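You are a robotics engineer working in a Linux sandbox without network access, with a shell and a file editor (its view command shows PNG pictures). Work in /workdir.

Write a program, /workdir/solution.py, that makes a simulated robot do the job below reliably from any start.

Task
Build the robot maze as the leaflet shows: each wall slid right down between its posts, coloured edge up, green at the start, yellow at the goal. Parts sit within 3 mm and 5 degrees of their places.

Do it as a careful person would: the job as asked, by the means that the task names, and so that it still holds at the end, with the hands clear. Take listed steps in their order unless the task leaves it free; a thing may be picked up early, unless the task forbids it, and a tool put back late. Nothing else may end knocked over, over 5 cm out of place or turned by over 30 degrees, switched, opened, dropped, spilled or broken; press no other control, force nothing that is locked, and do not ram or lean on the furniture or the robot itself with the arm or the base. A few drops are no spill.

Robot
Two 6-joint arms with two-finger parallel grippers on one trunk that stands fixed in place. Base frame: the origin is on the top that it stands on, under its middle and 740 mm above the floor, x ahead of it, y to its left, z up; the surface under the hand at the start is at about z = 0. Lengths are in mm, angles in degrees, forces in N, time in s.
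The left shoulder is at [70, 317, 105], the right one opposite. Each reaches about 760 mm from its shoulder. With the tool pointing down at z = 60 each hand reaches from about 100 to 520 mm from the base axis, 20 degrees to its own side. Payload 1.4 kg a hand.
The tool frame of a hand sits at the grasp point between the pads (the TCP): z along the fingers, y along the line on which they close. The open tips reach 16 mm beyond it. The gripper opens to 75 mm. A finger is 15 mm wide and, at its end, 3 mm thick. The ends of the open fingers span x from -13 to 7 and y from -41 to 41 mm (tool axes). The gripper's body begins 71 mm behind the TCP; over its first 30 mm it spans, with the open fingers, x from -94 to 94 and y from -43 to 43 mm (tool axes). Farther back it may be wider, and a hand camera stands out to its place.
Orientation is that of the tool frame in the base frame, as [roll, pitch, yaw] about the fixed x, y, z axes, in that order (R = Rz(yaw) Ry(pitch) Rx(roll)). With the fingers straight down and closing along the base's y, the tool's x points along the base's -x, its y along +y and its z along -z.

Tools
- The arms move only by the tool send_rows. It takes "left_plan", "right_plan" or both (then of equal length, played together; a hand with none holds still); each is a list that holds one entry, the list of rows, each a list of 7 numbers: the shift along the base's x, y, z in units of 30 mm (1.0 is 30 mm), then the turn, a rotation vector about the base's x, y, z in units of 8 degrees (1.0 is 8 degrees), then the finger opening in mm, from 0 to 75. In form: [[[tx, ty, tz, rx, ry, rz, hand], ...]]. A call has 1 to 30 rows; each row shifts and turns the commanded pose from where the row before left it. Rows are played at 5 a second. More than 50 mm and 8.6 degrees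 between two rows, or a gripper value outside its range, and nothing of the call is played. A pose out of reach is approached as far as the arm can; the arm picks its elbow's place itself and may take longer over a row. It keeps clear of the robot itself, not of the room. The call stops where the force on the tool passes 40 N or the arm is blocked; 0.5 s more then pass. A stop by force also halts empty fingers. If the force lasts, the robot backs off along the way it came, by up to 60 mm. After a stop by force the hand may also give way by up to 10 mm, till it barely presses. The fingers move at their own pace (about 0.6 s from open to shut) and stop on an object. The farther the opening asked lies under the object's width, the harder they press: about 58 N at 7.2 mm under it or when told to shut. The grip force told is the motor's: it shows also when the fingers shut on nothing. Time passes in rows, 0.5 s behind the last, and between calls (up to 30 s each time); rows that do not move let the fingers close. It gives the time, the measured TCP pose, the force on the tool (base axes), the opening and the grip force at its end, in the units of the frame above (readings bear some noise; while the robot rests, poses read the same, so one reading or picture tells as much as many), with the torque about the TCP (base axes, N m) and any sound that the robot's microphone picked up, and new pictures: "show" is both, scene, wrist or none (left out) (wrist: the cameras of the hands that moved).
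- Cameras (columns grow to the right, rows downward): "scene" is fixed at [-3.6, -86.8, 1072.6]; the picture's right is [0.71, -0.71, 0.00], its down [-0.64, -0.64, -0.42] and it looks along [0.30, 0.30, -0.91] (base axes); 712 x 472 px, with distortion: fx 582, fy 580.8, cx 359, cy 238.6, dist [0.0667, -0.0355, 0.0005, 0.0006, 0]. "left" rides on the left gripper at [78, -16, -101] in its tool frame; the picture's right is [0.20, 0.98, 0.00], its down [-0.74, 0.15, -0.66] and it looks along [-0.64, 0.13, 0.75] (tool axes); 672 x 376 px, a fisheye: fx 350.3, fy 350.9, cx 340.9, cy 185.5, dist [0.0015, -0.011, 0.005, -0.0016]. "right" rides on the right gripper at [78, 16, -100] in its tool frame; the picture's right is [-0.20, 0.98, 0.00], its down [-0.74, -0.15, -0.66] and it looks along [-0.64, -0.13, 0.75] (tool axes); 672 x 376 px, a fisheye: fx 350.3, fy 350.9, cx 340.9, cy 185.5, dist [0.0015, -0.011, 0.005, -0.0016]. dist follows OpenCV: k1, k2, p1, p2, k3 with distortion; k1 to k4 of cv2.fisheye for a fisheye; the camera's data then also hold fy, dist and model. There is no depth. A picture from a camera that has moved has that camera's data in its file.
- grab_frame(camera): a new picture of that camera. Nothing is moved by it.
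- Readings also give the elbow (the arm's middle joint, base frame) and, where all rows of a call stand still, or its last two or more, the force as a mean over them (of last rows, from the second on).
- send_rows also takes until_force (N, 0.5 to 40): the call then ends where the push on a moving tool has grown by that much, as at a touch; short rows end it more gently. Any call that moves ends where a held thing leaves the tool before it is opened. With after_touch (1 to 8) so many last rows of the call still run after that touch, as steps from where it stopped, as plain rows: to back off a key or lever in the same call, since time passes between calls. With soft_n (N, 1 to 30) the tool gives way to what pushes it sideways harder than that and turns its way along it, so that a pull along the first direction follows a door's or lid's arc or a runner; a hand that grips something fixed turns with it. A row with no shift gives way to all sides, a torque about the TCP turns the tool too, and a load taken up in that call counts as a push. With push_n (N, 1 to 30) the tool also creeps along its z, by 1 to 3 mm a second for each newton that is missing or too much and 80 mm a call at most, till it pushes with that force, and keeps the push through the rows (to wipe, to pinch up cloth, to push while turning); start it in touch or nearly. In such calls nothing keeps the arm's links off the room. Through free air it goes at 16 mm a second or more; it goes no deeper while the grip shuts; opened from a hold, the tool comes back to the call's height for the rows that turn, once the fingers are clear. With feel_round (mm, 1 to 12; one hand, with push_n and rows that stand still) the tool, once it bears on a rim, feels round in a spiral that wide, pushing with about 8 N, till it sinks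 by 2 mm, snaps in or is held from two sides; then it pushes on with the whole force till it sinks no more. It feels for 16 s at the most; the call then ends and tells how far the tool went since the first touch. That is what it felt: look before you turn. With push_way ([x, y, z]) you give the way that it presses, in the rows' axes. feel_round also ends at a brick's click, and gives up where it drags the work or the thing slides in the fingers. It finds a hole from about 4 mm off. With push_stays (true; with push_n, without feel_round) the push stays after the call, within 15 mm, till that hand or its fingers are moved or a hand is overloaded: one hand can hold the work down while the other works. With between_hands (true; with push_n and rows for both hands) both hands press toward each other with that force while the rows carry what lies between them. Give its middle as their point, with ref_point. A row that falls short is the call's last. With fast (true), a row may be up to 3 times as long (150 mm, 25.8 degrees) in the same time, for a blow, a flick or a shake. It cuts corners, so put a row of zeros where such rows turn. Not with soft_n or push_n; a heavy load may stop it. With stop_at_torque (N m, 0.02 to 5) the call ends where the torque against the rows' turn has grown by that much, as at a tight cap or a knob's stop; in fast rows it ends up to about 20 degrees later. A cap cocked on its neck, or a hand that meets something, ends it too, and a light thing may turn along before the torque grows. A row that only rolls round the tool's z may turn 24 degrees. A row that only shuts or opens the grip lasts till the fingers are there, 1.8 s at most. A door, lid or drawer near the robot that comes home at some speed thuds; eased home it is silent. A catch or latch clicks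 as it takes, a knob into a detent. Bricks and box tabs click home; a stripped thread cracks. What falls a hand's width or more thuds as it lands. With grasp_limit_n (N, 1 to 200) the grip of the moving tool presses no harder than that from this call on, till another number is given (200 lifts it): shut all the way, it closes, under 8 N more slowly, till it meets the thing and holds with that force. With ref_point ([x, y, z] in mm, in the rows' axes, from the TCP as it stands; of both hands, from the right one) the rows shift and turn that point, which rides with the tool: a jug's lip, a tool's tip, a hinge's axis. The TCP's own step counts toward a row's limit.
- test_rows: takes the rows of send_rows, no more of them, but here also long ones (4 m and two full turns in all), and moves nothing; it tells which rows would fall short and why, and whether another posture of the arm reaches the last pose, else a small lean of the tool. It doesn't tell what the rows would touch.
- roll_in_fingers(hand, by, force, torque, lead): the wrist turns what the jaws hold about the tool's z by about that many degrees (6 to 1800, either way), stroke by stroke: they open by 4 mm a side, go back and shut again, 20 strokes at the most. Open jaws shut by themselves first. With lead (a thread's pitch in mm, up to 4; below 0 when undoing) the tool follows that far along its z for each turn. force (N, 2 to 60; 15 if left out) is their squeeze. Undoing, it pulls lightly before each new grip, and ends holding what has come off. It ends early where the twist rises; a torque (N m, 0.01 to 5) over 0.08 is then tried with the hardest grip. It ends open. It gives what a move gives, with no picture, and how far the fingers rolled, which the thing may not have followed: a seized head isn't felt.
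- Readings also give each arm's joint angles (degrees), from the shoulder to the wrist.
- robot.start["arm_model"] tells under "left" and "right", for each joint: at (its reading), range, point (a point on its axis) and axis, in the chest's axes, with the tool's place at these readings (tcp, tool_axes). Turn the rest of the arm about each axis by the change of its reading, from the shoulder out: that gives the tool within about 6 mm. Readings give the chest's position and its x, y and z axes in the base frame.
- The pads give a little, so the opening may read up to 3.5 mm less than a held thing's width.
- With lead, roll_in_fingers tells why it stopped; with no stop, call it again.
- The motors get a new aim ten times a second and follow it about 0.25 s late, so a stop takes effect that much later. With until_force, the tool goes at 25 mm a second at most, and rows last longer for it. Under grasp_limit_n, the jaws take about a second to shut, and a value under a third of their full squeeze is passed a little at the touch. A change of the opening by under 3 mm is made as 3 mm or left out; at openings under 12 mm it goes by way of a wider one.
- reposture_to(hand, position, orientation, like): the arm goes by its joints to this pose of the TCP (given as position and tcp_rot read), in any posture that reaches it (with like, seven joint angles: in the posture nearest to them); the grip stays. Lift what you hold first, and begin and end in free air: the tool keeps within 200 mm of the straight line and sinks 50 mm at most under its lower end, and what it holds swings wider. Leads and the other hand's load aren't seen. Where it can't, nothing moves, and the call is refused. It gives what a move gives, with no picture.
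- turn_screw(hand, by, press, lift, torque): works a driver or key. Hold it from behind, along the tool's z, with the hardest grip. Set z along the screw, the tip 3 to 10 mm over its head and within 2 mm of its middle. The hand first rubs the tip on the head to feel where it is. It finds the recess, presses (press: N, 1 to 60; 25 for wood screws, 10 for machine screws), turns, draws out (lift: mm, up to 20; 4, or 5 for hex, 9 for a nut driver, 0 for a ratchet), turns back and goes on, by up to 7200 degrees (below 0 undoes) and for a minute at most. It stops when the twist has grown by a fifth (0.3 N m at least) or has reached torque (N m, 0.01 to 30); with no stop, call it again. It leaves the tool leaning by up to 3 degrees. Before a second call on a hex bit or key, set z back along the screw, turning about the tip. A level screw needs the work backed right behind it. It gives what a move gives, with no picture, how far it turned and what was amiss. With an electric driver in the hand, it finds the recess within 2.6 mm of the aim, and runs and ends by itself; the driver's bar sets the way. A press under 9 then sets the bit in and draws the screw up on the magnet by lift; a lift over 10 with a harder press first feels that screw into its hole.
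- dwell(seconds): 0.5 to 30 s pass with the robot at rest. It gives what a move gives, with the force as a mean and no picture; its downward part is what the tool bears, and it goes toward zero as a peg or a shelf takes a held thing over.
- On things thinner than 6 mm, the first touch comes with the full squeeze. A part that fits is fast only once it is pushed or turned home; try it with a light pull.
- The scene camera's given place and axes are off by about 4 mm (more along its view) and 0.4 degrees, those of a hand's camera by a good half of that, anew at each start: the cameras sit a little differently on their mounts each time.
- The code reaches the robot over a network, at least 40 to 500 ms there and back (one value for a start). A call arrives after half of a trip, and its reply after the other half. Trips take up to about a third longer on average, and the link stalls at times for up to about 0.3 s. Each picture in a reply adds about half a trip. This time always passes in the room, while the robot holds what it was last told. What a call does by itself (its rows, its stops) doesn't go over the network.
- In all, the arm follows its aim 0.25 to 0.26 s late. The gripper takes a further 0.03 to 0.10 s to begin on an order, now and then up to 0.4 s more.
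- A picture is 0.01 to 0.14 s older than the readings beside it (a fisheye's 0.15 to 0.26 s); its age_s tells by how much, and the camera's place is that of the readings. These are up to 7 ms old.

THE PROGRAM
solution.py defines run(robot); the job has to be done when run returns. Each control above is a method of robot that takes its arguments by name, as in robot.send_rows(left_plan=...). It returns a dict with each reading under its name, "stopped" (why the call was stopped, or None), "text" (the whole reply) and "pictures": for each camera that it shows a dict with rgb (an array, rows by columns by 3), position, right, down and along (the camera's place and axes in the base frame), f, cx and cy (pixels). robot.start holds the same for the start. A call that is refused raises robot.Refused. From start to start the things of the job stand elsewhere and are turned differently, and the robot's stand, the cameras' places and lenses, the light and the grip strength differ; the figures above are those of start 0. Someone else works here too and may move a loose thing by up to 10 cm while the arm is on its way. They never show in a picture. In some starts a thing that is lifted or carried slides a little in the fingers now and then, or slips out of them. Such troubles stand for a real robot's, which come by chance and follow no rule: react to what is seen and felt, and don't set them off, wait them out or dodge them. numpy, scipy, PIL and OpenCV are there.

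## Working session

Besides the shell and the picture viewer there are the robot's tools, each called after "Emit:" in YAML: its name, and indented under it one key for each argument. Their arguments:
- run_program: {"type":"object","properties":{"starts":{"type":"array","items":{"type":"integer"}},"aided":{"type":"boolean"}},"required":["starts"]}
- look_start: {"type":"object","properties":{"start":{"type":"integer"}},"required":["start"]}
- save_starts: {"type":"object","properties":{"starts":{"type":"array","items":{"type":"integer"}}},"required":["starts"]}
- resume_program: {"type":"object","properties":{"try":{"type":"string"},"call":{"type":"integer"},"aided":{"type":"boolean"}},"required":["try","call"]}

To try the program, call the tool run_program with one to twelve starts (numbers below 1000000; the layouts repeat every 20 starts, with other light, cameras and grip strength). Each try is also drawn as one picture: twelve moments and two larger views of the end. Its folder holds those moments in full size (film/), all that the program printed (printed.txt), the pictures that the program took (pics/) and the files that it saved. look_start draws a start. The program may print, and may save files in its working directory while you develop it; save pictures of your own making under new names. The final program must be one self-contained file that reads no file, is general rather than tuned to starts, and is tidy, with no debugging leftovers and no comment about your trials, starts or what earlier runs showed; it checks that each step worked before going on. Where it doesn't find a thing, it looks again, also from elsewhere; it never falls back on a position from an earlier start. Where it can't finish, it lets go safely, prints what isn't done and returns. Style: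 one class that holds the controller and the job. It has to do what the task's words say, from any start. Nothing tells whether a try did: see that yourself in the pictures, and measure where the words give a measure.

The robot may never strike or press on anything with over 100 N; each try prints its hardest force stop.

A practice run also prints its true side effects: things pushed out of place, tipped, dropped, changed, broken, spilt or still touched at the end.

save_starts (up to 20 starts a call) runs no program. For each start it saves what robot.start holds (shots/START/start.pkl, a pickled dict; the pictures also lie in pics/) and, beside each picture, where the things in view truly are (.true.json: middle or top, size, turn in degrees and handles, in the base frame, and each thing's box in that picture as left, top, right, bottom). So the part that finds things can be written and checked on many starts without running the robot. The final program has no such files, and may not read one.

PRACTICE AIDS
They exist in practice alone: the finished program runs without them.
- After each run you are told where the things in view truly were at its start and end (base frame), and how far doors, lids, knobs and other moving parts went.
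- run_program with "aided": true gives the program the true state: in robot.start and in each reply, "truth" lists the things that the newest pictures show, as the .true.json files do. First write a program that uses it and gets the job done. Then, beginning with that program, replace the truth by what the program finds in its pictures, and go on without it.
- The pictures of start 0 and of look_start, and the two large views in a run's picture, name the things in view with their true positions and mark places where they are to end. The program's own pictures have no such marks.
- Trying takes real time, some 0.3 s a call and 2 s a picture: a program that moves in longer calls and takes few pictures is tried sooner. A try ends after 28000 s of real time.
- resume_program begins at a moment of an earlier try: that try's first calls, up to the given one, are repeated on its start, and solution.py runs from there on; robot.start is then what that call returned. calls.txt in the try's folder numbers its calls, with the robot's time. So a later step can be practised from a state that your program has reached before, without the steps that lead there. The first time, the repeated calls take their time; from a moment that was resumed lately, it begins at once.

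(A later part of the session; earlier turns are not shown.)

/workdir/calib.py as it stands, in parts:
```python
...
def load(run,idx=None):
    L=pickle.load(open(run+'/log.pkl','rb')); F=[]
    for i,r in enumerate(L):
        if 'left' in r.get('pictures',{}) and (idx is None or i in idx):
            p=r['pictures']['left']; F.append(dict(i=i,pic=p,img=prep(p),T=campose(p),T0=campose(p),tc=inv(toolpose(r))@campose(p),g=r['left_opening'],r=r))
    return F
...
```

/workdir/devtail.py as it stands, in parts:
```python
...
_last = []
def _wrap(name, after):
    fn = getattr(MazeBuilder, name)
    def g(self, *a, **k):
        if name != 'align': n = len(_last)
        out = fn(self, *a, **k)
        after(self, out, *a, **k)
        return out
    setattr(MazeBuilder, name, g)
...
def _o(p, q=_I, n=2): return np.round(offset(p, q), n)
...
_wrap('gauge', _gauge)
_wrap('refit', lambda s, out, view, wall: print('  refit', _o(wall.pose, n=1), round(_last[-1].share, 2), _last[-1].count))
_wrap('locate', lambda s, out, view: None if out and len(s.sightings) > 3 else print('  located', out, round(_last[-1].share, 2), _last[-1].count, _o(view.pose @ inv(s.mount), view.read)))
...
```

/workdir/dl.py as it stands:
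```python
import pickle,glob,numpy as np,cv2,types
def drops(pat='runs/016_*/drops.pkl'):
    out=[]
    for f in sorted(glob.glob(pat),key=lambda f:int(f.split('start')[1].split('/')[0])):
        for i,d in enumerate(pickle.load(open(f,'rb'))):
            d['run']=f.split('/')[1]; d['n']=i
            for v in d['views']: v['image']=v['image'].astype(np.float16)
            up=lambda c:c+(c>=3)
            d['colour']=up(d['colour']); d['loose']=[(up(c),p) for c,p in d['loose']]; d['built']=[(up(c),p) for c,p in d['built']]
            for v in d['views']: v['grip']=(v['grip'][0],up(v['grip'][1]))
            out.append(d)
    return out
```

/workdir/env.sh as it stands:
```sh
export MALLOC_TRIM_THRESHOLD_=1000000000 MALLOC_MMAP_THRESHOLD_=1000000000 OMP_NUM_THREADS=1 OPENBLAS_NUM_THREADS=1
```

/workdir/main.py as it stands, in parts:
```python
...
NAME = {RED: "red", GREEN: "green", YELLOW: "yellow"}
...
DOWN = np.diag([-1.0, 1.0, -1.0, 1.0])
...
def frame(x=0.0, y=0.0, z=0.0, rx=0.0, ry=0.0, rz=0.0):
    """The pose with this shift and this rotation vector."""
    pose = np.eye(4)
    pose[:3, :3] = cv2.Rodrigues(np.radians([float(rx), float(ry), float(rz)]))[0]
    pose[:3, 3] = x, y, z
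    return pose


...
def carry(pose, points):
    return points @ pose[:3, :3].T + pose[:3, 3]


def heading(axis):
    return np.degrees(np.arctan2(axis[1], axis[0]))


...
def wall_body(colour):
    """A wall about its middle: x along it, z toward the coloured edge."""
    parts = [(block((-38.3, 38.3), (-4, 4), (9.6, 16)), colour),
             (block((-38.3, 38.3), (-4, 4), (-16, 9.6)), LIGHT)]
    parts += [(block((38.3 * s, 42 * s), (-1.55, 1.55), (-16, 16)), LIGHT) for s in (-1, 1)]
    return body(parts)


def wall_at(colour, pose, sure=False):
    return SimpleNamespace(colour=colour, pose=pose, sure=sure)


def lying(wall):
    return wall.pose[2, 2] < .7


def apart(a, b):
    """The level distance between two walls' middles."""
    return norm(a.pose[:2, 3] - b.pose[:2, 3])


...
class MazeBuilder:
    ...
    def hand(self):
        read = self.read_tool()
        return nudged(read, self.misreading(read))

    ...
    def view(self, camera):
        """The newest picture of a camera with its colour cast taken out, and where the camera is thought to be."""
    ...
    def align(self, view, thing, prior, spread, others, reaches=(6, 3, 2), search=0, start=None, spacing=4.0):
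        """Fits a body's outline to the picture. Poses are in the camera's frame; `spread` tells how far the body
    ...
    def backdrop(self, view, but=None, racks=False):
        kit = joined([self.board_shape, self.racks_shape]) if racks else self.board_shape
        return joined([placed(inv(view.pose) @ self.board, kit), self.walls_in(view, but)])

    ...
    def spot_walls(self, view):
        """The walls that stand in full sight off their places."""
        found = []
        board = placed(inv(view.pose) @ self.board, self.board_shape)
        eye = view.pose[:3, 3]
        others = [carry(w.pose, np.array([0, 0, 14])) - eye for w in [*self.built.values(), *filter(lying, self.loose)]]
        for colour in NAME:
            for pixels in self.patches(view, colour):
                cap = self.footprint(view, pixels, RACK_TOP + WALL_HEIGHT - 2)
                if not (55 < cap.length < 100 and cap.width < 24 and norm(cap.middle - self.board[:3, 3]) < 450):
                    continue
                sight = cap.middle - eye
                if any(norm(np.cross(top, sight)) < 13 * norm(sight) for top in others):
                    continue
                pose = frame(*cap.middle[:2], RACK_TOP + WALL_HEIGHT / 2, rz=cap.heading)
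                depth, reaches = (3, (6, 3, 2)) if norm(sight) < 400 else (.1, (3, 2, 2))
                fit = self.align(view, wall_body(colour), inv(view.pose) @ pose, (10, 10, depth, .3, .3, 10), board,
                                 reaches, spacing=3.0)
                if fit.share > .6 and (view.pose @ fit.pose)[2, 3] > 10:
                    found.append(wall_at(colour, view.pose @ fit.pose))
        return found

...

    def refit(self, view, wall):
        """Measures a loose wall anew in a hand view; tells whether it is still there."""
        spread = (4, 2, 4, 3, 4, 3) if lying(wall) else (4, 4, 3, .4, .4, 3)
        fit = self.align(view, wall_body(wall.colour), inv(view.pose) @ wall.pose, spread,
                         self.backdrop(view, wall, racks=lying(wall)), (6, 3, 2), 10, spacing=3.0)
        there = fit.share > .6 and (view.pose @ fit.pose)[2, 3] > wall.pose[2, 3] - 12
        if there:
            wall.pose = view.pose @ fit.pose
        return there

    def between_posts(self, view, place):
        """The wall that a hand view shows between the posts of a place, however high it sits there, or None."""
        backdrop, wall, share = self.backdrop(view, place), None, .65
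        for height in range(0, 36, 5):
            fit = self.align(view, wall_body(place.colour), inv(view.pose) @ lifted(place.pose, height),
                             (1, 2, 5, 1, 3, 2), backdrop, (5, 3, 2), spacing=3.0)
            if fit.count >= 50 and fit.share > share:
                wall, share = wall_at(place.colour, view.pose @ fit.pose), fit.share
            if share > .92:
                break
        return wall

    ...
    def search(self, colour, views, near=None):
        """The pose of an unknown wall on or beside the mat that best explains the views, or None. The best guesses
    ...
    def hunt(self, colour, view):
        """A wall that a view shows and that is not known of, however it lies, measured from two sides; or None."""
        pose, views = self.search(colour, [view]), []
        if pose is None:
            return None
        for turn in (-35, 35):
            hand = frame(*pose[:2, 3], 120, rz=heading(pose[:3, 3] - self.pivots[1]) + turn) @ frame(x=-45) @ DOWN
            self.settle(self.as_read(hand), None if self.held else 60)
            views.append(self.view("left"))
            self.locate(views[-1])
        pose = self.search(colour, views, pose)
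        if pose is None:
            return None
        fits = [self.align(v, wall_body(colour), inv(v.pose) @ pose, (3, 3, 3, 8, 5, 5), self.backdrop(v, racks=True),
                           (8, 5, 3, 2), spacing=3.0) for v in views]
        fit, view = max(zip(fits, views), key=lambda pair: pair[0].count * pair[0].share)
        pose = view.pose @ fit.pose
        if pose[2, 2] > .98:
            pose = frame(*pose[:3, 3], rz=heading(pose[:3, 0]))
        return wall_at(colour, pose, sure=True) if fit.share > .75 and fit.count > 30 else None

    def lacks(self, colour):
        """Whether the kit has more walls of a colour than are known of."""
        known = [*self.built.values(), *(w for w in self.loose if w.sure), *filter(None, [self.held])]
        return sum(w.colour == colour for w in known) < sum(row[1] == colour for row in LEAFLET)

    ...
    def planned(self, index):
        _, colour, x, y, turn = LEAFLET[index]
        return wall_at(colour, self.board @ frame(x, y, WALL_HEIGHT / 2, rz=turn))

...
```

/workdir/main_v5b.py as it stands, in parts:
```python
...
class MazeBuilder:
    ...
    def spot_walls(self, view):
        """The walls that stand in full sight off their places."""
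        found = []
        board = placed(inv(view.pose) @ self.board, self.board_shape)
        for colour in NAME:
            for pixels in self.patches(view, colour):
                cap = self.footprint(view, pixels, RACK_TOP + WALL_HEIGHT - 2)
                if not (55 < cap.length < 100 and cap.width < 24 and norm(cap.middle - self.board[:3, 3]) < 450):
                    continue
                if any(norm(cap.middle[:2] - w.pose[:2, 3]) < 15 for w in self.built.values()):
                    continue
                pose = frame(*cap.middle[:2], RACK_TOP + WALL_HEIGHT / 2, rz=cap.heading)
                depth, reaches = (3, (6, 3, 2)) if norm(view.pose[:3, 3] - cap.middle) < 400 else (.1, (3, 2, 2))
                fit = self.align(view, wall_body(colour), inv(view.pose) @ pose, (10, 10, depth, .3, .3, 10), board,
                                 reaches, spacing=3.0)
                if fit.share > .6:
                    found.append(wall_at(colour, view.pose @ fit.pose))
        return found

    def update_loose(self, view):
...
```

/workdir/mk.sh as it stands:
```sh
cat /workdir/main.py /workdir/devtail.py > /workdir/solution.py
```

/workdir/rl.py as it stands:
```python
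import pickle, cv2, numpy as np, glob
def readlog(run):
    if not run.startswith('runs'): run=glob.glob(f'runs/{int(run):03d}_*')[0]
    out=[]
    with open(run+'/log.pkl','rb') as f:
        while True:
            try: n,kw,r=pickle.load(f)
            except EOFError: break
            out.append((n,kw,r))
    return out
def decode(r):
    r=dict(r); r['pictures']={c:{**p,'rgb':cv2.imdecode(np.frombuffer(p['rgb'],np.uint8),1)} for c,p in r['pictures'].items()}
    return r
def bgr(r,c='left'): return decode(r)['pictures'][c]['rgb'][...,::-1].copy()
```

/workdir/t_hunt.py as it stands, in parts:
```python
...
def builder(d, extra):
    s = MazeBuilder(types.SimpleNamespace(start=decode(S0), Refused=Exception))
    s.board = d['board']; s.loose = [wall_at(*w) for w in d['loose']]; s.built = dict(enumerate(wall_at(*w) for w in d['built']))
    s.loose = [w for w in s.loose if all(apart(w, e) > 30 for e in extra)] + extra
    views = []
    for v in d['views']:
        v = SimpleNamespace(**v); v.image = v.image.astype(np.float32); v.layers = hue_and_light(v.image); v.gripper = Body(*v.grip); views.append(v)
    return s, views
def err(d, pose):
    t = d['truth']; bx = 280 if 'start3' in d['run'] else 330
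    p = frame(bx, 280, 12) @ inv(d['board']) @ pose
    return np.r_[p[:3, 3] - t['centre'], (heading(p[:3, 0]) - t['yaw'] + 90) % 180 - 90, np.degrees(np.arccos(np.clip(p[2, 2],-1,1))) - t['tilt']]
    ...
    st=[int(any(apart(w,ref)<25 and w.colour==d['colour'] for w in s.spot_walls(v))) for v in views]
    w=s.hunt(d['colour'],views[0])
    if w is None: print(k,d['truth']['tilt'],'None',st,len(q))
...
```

```bash
cd /workdir && source env.sh && python - <<'E'
s=open('main.py').read()
def rep(a,b,n=1):
    global s
    assert s.count(a)==n,(s.count(a),a)
    s=s.replace(a,b)
rep('''                if fit.share > .6 and (view.pose @ fit.pose)[2, 3] > 10:''','''                if fit.share > .6:''')
rep('''        there = fit.share > .6 and (view.pose @ fit.pose)[2, 3] > wall.pose[2, 3] - 12
        if there:
            wall.pose = view.pose @ fit.pose
        return there
''','''        if fit.share > .6:
            wall.pose = view.pose @ fit.pose
        return fit.share > .6
''')
open('main.py','w').write(s)
E
cat > t_hunt2.py <<'E'
from t_hunt import *
D=drops(); run=None; R=pickle.load(open('tmp/res.pkl','rb'))
for k,d in enumerate(D):
    if d['run']!=run: extra=[]; run=d['run']
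    if k in R and d['truth']['tilt']>0 and k%2==int(sys.argv[1]):
        s,views=builder(d,extra)
        for seed in range(2):
            p0=s.search(d['colour'],views[:1])
            near=p0 if p0 is not None and norm(p0[:3,3]-R[k][:3,3])<40 else R[k]
            p=s.search(d['colour'],views[1:],near)
            out=f"{k} {d['truth']['tilt']} scene {None if p0 is None else round(norm(err(d,p0)[:3]))} {err(d,p)}"
            for v in views[1:]:
                f=s.align(v,wall_body(d['colour']),inv(v.pose)@p,(3,3,3,8,5,5),s.backdrop(v,racks=True),(8,5,3,2),spacing=3.0)
                out+=f" | {err(d,v.pose@f.pose)} {f.share:.2f} {f.count} {f.doubt[3]:.1f}"
            print(out,flush=True)
    if k in R: extra.append(wall_at(d['colour'],R[k]))
E
(python t_hunt2.py 0 > tmp/h0.txt &  python t_hunt2.py 1 > tmp/h1.txt; wait); cat tmp/h0.txt tmp/h1.txt | sort -n -s
```

```text
0 90 scene 14 [ 0.1  0.1  2.2 -2.2  4.9] | [-1.1  1.   3.4  0.3 -0.5] 0.99 143 1.2 | [-1.3 -0.3  2.5 -0.1 -0.6] 0.96 160 0.8
0 90 scene 12 [ 0.6  1.5 -0.1 -1.3  5.2] | [-1.   0.9  3.2  0.3 -0.3] 0.99 143 1.2 | [-1.  -0.2  2.   0.2 -0.4] 0.96 160 0.8
1 90 scene 13 [-0.2  0.2  8.5 -1.7 30.2] | [-0.9 -0.8  7.3  0.6 30.1] 0.98 103 6.8 | [-0.6 -1.   8.8 -1.  25.6] 0.98 98 7.1
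1 90 scene 28 [-0.  -0.6  6.  -1.1 15.7] | [-0.  -0.4  4.6 -0.2 15. ] 0.99 94 5.1 | [-0.9 -1.8  6.2 -1.3 10.8] 1.00 105 4.7
3 90 scene 24 [-1.9 -1.7  4.5  1.8  0.2] | [-0.2  1.6  2.4 -1.5 15.6] 0.90 133 1.2 | [ 0.5 -0.1  2.1  1.3 14. ] 0.88 133 1.1
3 90 scene 12 [-1.9  1.   3.2 -2.3 -0.1] | [ 0.2  1.5  1.6 -1.8 15.1] 0.92 135 1.2 | [ 0.5 -0.2  2.4  0.8 14.3] 0.86 131 1.0
4 109 scene 16 [-0.7  0.5  0.7 -0.8 -0.1] | [-0.8 -0.4  1.6 -0.2 -0.9] 0.99 151 1.6 | [-0.8 -1.   1.1 -0.6  0.1] 0.98 144 0.8
4 109 scene 15 [-0.6 -0.3  0.6 -0.4 -1.8] | [-0.8 -0.5  1.4 -0.2 -1.1] 0.99 151 1.6 | [-0.8 -1.   1.1 -0.3  0.1] 0.99 145 0.8
5 73 scene 6 [-2.   0.9  2.  -1.6  0.1] | [-1.1  0.3  1.2 -0.  -0.8] 1.00 155 2.3 | [ 0.3 -0.2 -0.8 -4.4 -7.6] 0.96 145 4.1
5 73 scene 5 [-0.7 -0.1  1.  -0.3 -3.7] | [-1.   0.3  1.  -0.1 -0.9] 1.00 156 2.3 | [ 0.8 -0.1 -1.4 -3.9 -9.4] 0.97 152 3.9
9 99 scene 191 [0.4 1.3 0.7 0.3 0. ] | [-0.   0.3  0.2  1.  -2. ] 1.00 145 2.1 | [0.3 1.1 0.2 0.3 0.8] 0.99 133 4.0
9 99 scene 196 [0.1 1.7 0.8 0.6 1.8] | [ 0.   0.3  0.1  1.1 -1.9] 1.00 145 2.1 | [0.2 1.1 0.2 0.3 1.5] 0.99 133 4.0
10 111 scene 16 [ 18.    8.3   4.6  -0.4 -33.7] | [ 17.6   8.9   5.   -0.3 -35. ] 0.99 147 1.2 | [ 16.7   8.8   5.7  -0.6 -34.9] 0.99 133 2.1
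10 111 scene 15 [ 17.7   7.7   4.8   0.8 -33.5] | [ 17.6   8.9   5.   -0.3 -34.9] 0.99 147 1.2 | [ 16.7   8.8   5.9  -0.4 -34.7] 0.99 133 2.1
11 84 scene 5 [-1.4 -0.8  0.9 -0.4  1.2] | [-1.4 -0.2  2.2 -0.2 -0.7] 0.98 145 2.7 | [-0.3  0.1  0.8 -0.2 -0.5] 0.99 148 1.2
11 84 scene 6 [-0.7 -0.3  0.8  0.1 -0.1] | [-1.4 -0.2  2.2 -0.2 -0.7] 0.98 145 2.7 | [-0.3  0.1  0.7 -0.2 -0.6] 0.99 148 1.2
12 109 scene 8 [ 0.  -1.2  1.1  0.7  1.6] | [-0.6  0.1  1.8  0.6  0.7] 0.99 140 0.7 | [-0.1 -0.2  1.5 -0.1  0.5] 0.98 140 1.4
12 109 scene 10 [-0.1 -0.3  1.2  0.9 -2.1] | [-0.6  0.1  1.7  0.6  0.7] 0.99 141 0.7 | [-0.1 -0.1  1.3 -0.   0.3] 0.98 140 1.4
13 108 scene 18 [ 0.1 -0.8  0.9 -0.5  0.6] | [-0.2 -0.1  2.1 -0.1 -0.1] 0.99 174 1.1 | [-0.  -1.4  1.   0.2  1. ] 1.00 154 0.6
13 108 scene 7 [ 0.1 -2.6  0.7  0.3 -0.4] | [-0.2 -0.1  2.  -0.1 -0.2] 0.99 174 1.1 | [ 0.  -1.4  1.   0.3  1. ] 1.00 154 0.6
14 73 scene 11 [-0.3 -0.9 -0.1 -0.7 -1.8] | [-0.3 -1.6  0.9 -0.1  0.1] 0.95 168 1.5 | [-0.8 -1.1  0.6 -0.  -5.3] 0.99 163 2.1
14 73 scene 3 [ 0.2 -2.7  0.3  0.2  2.2] | [-0.3 -1.6  0.9 -0.1  0.3] 0.95 169 1.5 | [-0.8 -1.1  0.6  0.2 -4.9] 0.98 162 2.3
15 84 scene 19 [-1.  -1.9  0.8 -0.4  7.5] | [-0.7 -0.3  0.4  0.2  7.2] 0.99 99 7.1 | [-1.5  0.   0.7 -0.3  3.4] 1.00 101 6.3
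15 84 scene None [-2.7 16.3  2.   1.1 12.6] | [-2.4 15.   3.  -0.2  8. ] 0.79 85 7.1 | [-3.1 16.3  1.8  0.6  8.8] 0.84 71 6.5
17 90 scene 15 [-0.9  0.2  1.4 -0.5 -3.5] | [-0.3  0.1  0.9  0.4  0. ] 1.00 163 1.7 | [-0.3  0.2  0.8  0.9  0.4] 1.00 167 1.4
17 90 scene 7 [ -0.2   0.7  -0.   -0.4 -10.5] | [-0.3  0.1  0.8  0.4 -0.1] 1.00 163 1.7 | [-0.2  0.3  0.4  0.8 -0.1] 1.00 167 1.5
20 80 scene 17 [-1.4 -0.4 -0.1  0.  -1.1] | [-0.9  0.4  0.4  0.4  2. ] 1.00 114 4.8 | [ 0.7 -0.5 -3.   0.2 -2.6] 1.00 120 2.3
20 80 scene 16 [-0.8  0.   0.7  0.9  6.5] | [-0.9  0.2  0.1  0.8  5. ] 1.00 112 4.8 | [-0.4 -0.1 -0.6  0.1  0.5] 0.99 127 1.9
23 90 scene 5 [-0.6  0.8  0.8 -1.  -0.9] | [-0.2  0.4  1.2  0.2 -2.1] 1.00 135 1.5 | [ 0.3  0.4  0.4  1.2 -1.6] 1.00 146 0.9
23 90 scene 3 [ 1.  -0.2  0.9  0.4 -0.4] | [-0.2  0.4  1.   0.2 -2. ] 1.00 135 1.5 | [ 0.4  0.4  0.4  1.3 -1.6] 1.00 145 0.9
24 71 scene 14 [ 0.6  0.2 -2.  -0.6 -0.3] | [-0.2 -0.7 -0.3 -0.2 -1.1] 1.00 136 1.1 | [-0.2 -0.2 -1.  -0.3 -1.3] 0.98 82 0.9
24 71 scene 20 [ 0.3  0.1 -1.9 -0.   0.4] | [-0.2 -0.7 -0.3 -0.2 -1.1] 1.00 136 1.1 | [-0.3 -0.2 -0.7 -0.3 -1.4] 0.98 82 0.9
25 90 scene 4 [  0.3   1.4  -1.5  -0.5 -14.1] | [ 0.  -0.1  0.8  0.1  0.1] 1.00 156 2.0 | [  0.6   0.9  -2.2  -1.5 -10.7] 0.98 122 6.0
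25 90 scene 18 [-0.   1.4 -0.4 -0.3 -4.8] | [ 0.  -0.1  0.7  0.1  0.7] 1.00 157 1.8 | [ 0.7  0.6 -1.4 -0.3 -1.3] 0.99 126 4.2
27 110 scene 11 [-2.4 -0.   1.8 -1.6 -0.7] | [ 0.3 -0.  -0.5 -0.2  0.6] 0.96 119 1.8 | [-0.7 -0.8  2.6 -0.3  2.1] 0.99 147 0.6
27 110 scene 13 [-1.3  0.   0.5 -0.3 -4.7] | [ 0.4 -0.  -0.7 -0.2 -0.3] 0.97 112 1.9 | [-0.3 -0.2  1.5 -0.5  1.7] 0.98 139 0.7
28 71 scene 16 [ 0.7  0.6 -0.8 -0.  -7.9] | [-0.4  0.3  1.2 -0.7 -4.2] 0.98 133 5.7 | [ 0.4  1.8 -1.8  0.3 -1.8] 0.99 142 1.9
28 71 scene 12 [ 0.5  1.1  0.1  0.9 -5.8] | [ 0.4  0.9 -0.2 -0.3 -0.8] 0.97 117 5.5 | [ 0.4  1.8 -1.7  0.3 -1.7] 0.99 142 1.9
29 90 scene 1 [ 1.2 -0.7  0.5  0.2 -1.9] | [ 1.1 -1.  -0.8  0.5  0.8] 1.00 119 2.3 | [ 0.8 -0.2 -0.8 -0.  -1.7] 0.99 133 1.2
29 90 scene 6 [ 1.3 -0.9  0.4  0.8 -2.7] | [ 0.1 -0.6 -0.5  1.   1.1] 0.99 120 2.1 | [ 0.8 -0.2 -0.9 -0.1 -1.7] 0.99 133 1.2
30 107 scene 19 [-2.   0.2 -0.5 -0.7 -5. ] | [-0.4 -0.2 -0.1 -0.   1.2] 0.99 142 1.4 | [-0.1  0.2 -0.7 -0.6 -1. ] 1.00 111 2.1
30 107 scene 12 [-2.3 -0.1 -0.5 -0.1 -4.8] | [-0.4 -0.2 -0.  -0.1  1.3] 0.99 142 1.4 | [-0.1  0.1 -0.6 -0.6 -1. ] 1.00 112 2.1
31 70 scene 22 [ 0.2  1.3  0.7  0.2 -1.5] | [-0.5  1.4  2.2  0.4 -1.5] 1.00 170 0.5 | [ 0.4  0.7  0.5  0.1 -1. ] 0.98 163 0.9
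31 70 scene 7 [ 0.1  1.4  1.1  0.2 -1.2] | [-0.6  1.4  2.2  0.4 -1.5] 1.00 170 0.5 | [ 0.4  0.7  0.6  0.1 -1.1] 0.98 163 0.9
34 109 scene 3 [-0.1  2.   0.7 -0.5 -2.1] | [-0.3  0.7  1.4  0.1 -1.1] 0.99 164 1.3 | [-0.3  0.3  1.1  0.5  0.3] 0.99 159 0.8
34 109 scene 9 [-0.2  1.6  1.1 -0.3 -1.8] | [-0.3  0.7  1.5  0.1 -1.1] 0.99 164 1.3 | [-0.4  0.3  1.2  0.5  0.3] 0.99 160 0.8
35 90 scene 9 [-2.1 -0.1  5.1 -2.5 -1.7] | [-0.6  0.5  1.2 -0.5 -2.2] 1.00 149 1.7 | [-2.2 -0.3  3.8 -0.6 -3.3] 0.99 154 1.5
35 90 scene 33 [-1.   0.   2.5 -0.3  0.8] | [-0.3  0.3  0.4 -0.4 -1.3] 1.00 145 1.8 | [-1.  -0.   1.5 -0.1 -1.8] 0.99 155 1.5
```

```bash
cd /workdir && source env.sh && python - <<'E'
s=open('main.py').read()
def rep(a,b,n=1):
    global s
    assert s.count(a)==n,(s.count(a),a)
    s=s.replace(a,b)
a=s.index("    def refit(self, view, wall):"); b=s.index("    def between_posts(")
s=s[:a]+'''    def refit(self, view, wall):
        """Measures a loose wall anew in a hand view, keeping it level if it is; gives the share of its outline that
        shows, or 0 if it is not there."""
        upward = np.abs(wall.pose[2, :3])
        turns = np.where(upward > .7, 3, .4 if upward.max() > .999 else 5)
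        fit = self.align(view, wall_body(wall.colour), inv(view.pose) @ wall.pose, (4, 4, 3, *turns),
                         self.backdrop(view, wall, racks=lying(wall)), (6, 3, 2), 10, spacing=3.0)
        if fit.share <= .6:
            return 0
        wall.pose = view.pose @ fit.pose
        return fit.share

'''+s[b:]
a=s.index("        fits = [self.align(v, wall_body(colour), inv(v.pose) @ pose, (3, 3, 3, 8, 5, 5)"); b=s.index("    def lacks(")
s=s[:a]+'''        free = wall_at(colour, pose, sure=True)
        level = wall_at(colour, levelled(free), sure=True)
        as_level, as_free = (np.mean([self.refit(view, wall) for view in views]) for wall in (level, free))
        if max(as_level, as_free) < .75:
            return None
        return level if as_level > as_free - .04 else free

'''+s[b:]
rep('''def apart(a, b):''','''def levelled(wall):
    """A wall's pose, turned about its coloured edge till it stands upright or lies flat."""
    edge = frame(*carry(wall.pose, np.array([0, 0, 13])), rz=heading(wall.pose[:3, 0]))
    return edge @ frame(rx=90 * lying(wall) * np.sign(wall.pose[2, 1])) @ frame(z=-13)


def apart(a, b):''')
open('main.py','w').write(s)
E
sed -i 's/^    w=s.hunt(/    sh=[]; rf=s.refit; s.refit=lambda v,w:(sh.append(round(float(rf(v,w)),2)),sh[-1])[1]\n    w=s.hunt(/; s/st,st2,/sh,/; s/.None.,st,/"None",sh,/' t_hunt.py
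(python t_hunt.py 0 > tmp/h0.txt &  python t_hunt.py 1 > tmp/h1.txt; wait); cat tmp/h0.txt tmp/h1.txt | sort -n
```

```text
0 90 [-1.  -0.3  2.   0.3 -0.1] lying [0.99, 0.96, 0.99, 0.96] (16, 61) 13.7
1 90 [ 0.4 -0.1  0.  -0.3  0. ] lying [1.0, 1.0, 0.99, 0.98] (0, 63) 13.1
2 0 [ 1.2  1.3 -0.8  0.2  0.3] stands [0.93, 0.99, 0.99, 0.95] None 12.0
3 90 [-1.1 -0.5  2.7 -0.2  0. ] lying [0.97, 0.98, 0.91, 0.85] (-16, 65) 11.7
4 109 [-1.  -1.   1.5 -0.4  0.2] lying [0.84, 0.0, 0.99, 0.98] None 11.4
5 73 [-0.9 -0.1  0.5 -1.1 -0.3] lying [0.93, 0.89, 1.0, 0.95] (4, 40) 11.2
7 0 [-0.2  0.4  1.4 -0.2  0.1] stands [0.98, 0.96, 0.98, 0.98] None 9.4
8 0 [-0.2 -0.4  0.7  0.4  0.1] stands [0.89, 0.91, 0.94, 0.91] None 10.4
9 99 None [] 0
10 111 [ 16.6   8.8   5.9  -0.5 -34.9] lying [0.82, 0.96, 0.99, 0.99] (-12, 47) 11.0
11 84 [-0.3  0.   0.9 -0.2 -0.6] lying [0.92, 0.91, 0.98, 0.99] (16, 3) 10.7
12 109 [-0.1 -0.   1.2  0.   0.1] lying [0.0, 0.87, 0.99, 0.98] (-12, 112) 11.8
13 108 [-0.1 -1.4  1.2  0.3  1.1] lying [0.85, 0.88, 0.99, 1.0] None 9.7
14 73 [-0.8 -1.1  0.6  0.  -4.3] lying [0.8, 0.93, 0.95, 0.98] (20, 22) 10.0
15 84 [-0.8 -0.4  0.1  0.6  6. ] lying [0.99, 0.99, 0.99, 0.99] (0, 43) 8.7
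16 0 [-0.4 -0.2  0.2  0.1  0.1] stands [1.0, 1.0, 1.0, 1.0] None 10.6
17 90 [-0.3  0.3  0.6  0.5  0. ] lying [1.0, 1.0, 1.0, 1.0] (0, 42) 9.7
18 0 [ 0.  -0.2  0.8 -0.   0. ] stands [1.0, 0.98, 1.0, 1.0] None 8.3
19 0 [ 0.1 -0.3 -1.5 -0.   0. ] stands [0.94, 1.0, 0.94, 1.0] None 8.2
20 80 [ 0.7 -0.1 -3.6 -0.   9.9] lying [1.0, 0.94, 1.0, 0.99] None 7.4
21 0 [-0.1 -0.5  2.4  0.   0.2] stands [0.99, 0.98, 0.98, 0.98] None 7.6
22 0 [ 1.3  0.1 -2.6 -0.3  0.1] stands [0.97, 1.0, 0.97, 1.0] None 6.5
23 90 [ 0.3  0.5  0.2  0.4 -0.3] lying [1.0, 1.0, 1.0, 0.99] (-4, 115) 6.9
24 71 [-1.3 -0.4  0.9 -0.4 -1.8] lying [0.83, 0.0, 1.0, 0.99] (-32, 143) 6.1
25 90 [ 0.5  0.5 -1.   0.2  0. ] lying [1.0, 0.99, 0.99, 0.99] (0, 190) 5.9
26 0 [ 0.2 -0.1  1.4 -0.4  0.1] stands [1.0, 1.0, 1.0, 0.99] None 6.1
27 110 [-0.3 -0.1  1.4 -0.6  1.7] lying [0.8, 0.91, 0.95, 0.98] None 5.9
28 71 [ 0.3  1.5 -1.3  0.3 -2.2] lying [0.92, 0.86, 0.96, 0.99] None 5.8
29 90 [ 0.9 -0.3 -0.9  0.1 -0.1] lying [1.0, 0.99, 1.0, 0.97] (-4, 2) 5.9
30 107 [-1.1 -0.8  1.5 -0.2  0.1] lying [0.74, 0.72, 0.99, 0.98] (0, 13) 5.9
31 70 [ 0.3  0.6  0.8  0.1 -1.2] lying [0.77, 0.0, 1.0, 0.98] (20, 105) 5.8
32 0 [-0.1 -0.4  0.   0.3  0. ] stands [0.97, 1.0, 0.97, 1.0] None 5.8
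33 0 [ 0.1 -0.2 -0.5  0.3  0. ] stands [1.0, 1.0, 1.0, 1.0] None 5.8
34 109 [-0.4  0.3  1.3  0.5  0.3] lying [0.85, 0.0, 0.99, 0.99] (28, 114) 5.9
35 90 [-0.2  0.1 -0.1 -0.3 -0.1] lying [1.0, 0.99, 1.0, 0.99] (4, 59) 5.5
```

```bash
cd /workdir && python - <<'E'
s=open('devtail.py').read()
s=s.replace("""_wrap('refit', lambda s, out, view, wall: print('  refit', _o(wall.pose, n=1), round(_last[-1].share, 2), _last[-1].count))""",
"""def _w(w): return None if w is None else f'{NAME[w.colour]} {np.round(w.pose[:3, 3], 1)} yaw {heading(w.pose[:3, 0]):.0f} tilt {np.degrees(np.arccos(np.clip(w.pose[2, 2], -1, 1))):.0f} pitch {np.degrees(np.arcsin(w.pose[2, 0])):.0f}'
_wrap('refit', lambda s, out, view, wall: print('  refit', _w(wall), round(_last[-1].share, 2), _last[-1].count))
_wrap('search', lambda s, out, colour, views, near=None: print('  search', NAME[colour], [v.camera for v in views], out is not None and _w(wall_at(colour, out))))
_wrap('hunt', lambda s, out, colour, view: print('  HUNT', NAME[colour], view.camera, _w(out)))
_wrap('edge_grip', lambda s, out, wall: print('  edge_grip', _w(wall), None if out is None else round(out[0, 3])))
_wrap('grasp', lambda s, out, wall, on, *a: print('  grasped', s.reply['left_opening'], _o(s.hand(), wall.pose @ on, 1), s.reply['left_force']))
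_wrap('topple', lambda s, out, side: print('  TOPPLED', s.reply['left_opening']))
_wrap('set_down', lambda s, out, down: print('  SET DOWN', _o(down, n=0)))""")
open('devtail.py','w').write(s)
E
cat > faults2.py <<'E'

# ---- fault injection: the fingers open by a little at a random row of the carry
_insert = MazeBuilder.insert
def _faulty_insert(s, place):
    if not hasattr(s, '_rng'):
        s._rng = np.random.default_rng(int(s.robot.start['pictures']['scene']['rgb'].sum() % 99731))
        s._drops = list(s._rng.choice(10, _NDROPS, replace=False))
    index = next(i for i in range(10) if apart(s.planned(i), place) < 5)
    if index in s._drops:
        s._drops.remove(index)
        inner = s.robot.send_rows
        def once(left_plan, **kw):
            rows = left_plan[0]; r = s._rng.integers(0, max(1, len(rows) - 3))
            for row in rows[r:]: row[6] = 13.0
            del s.robot.send_rows
            print('FAULT drop from row', r, 'of', len(rows))
            return inner(left_plan=[rows], **kw)
        s.robot.send_rows = once
    return _insert(s, place)
MazeBuilder.insert = _faulty_insert
_survey = MazeBuilder.survey
def _sv(s, view):
    print('  TRUTH', [(t['name'][0], t['centre'], t['yaw'], t['tilt']) for t in s.reply.get('truth', []) if 'wall' in t['name'] and (t['tilt'] > 3 or t['centre'][2] not in (23, 28))])
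    return _survey(s, view)
MazeBuilder.survey = _sv
_NDROPS = 2
E
cat main.py devtail.py faults2.py > solution.py && python -c "import solution"
```

```text
(no output)
```

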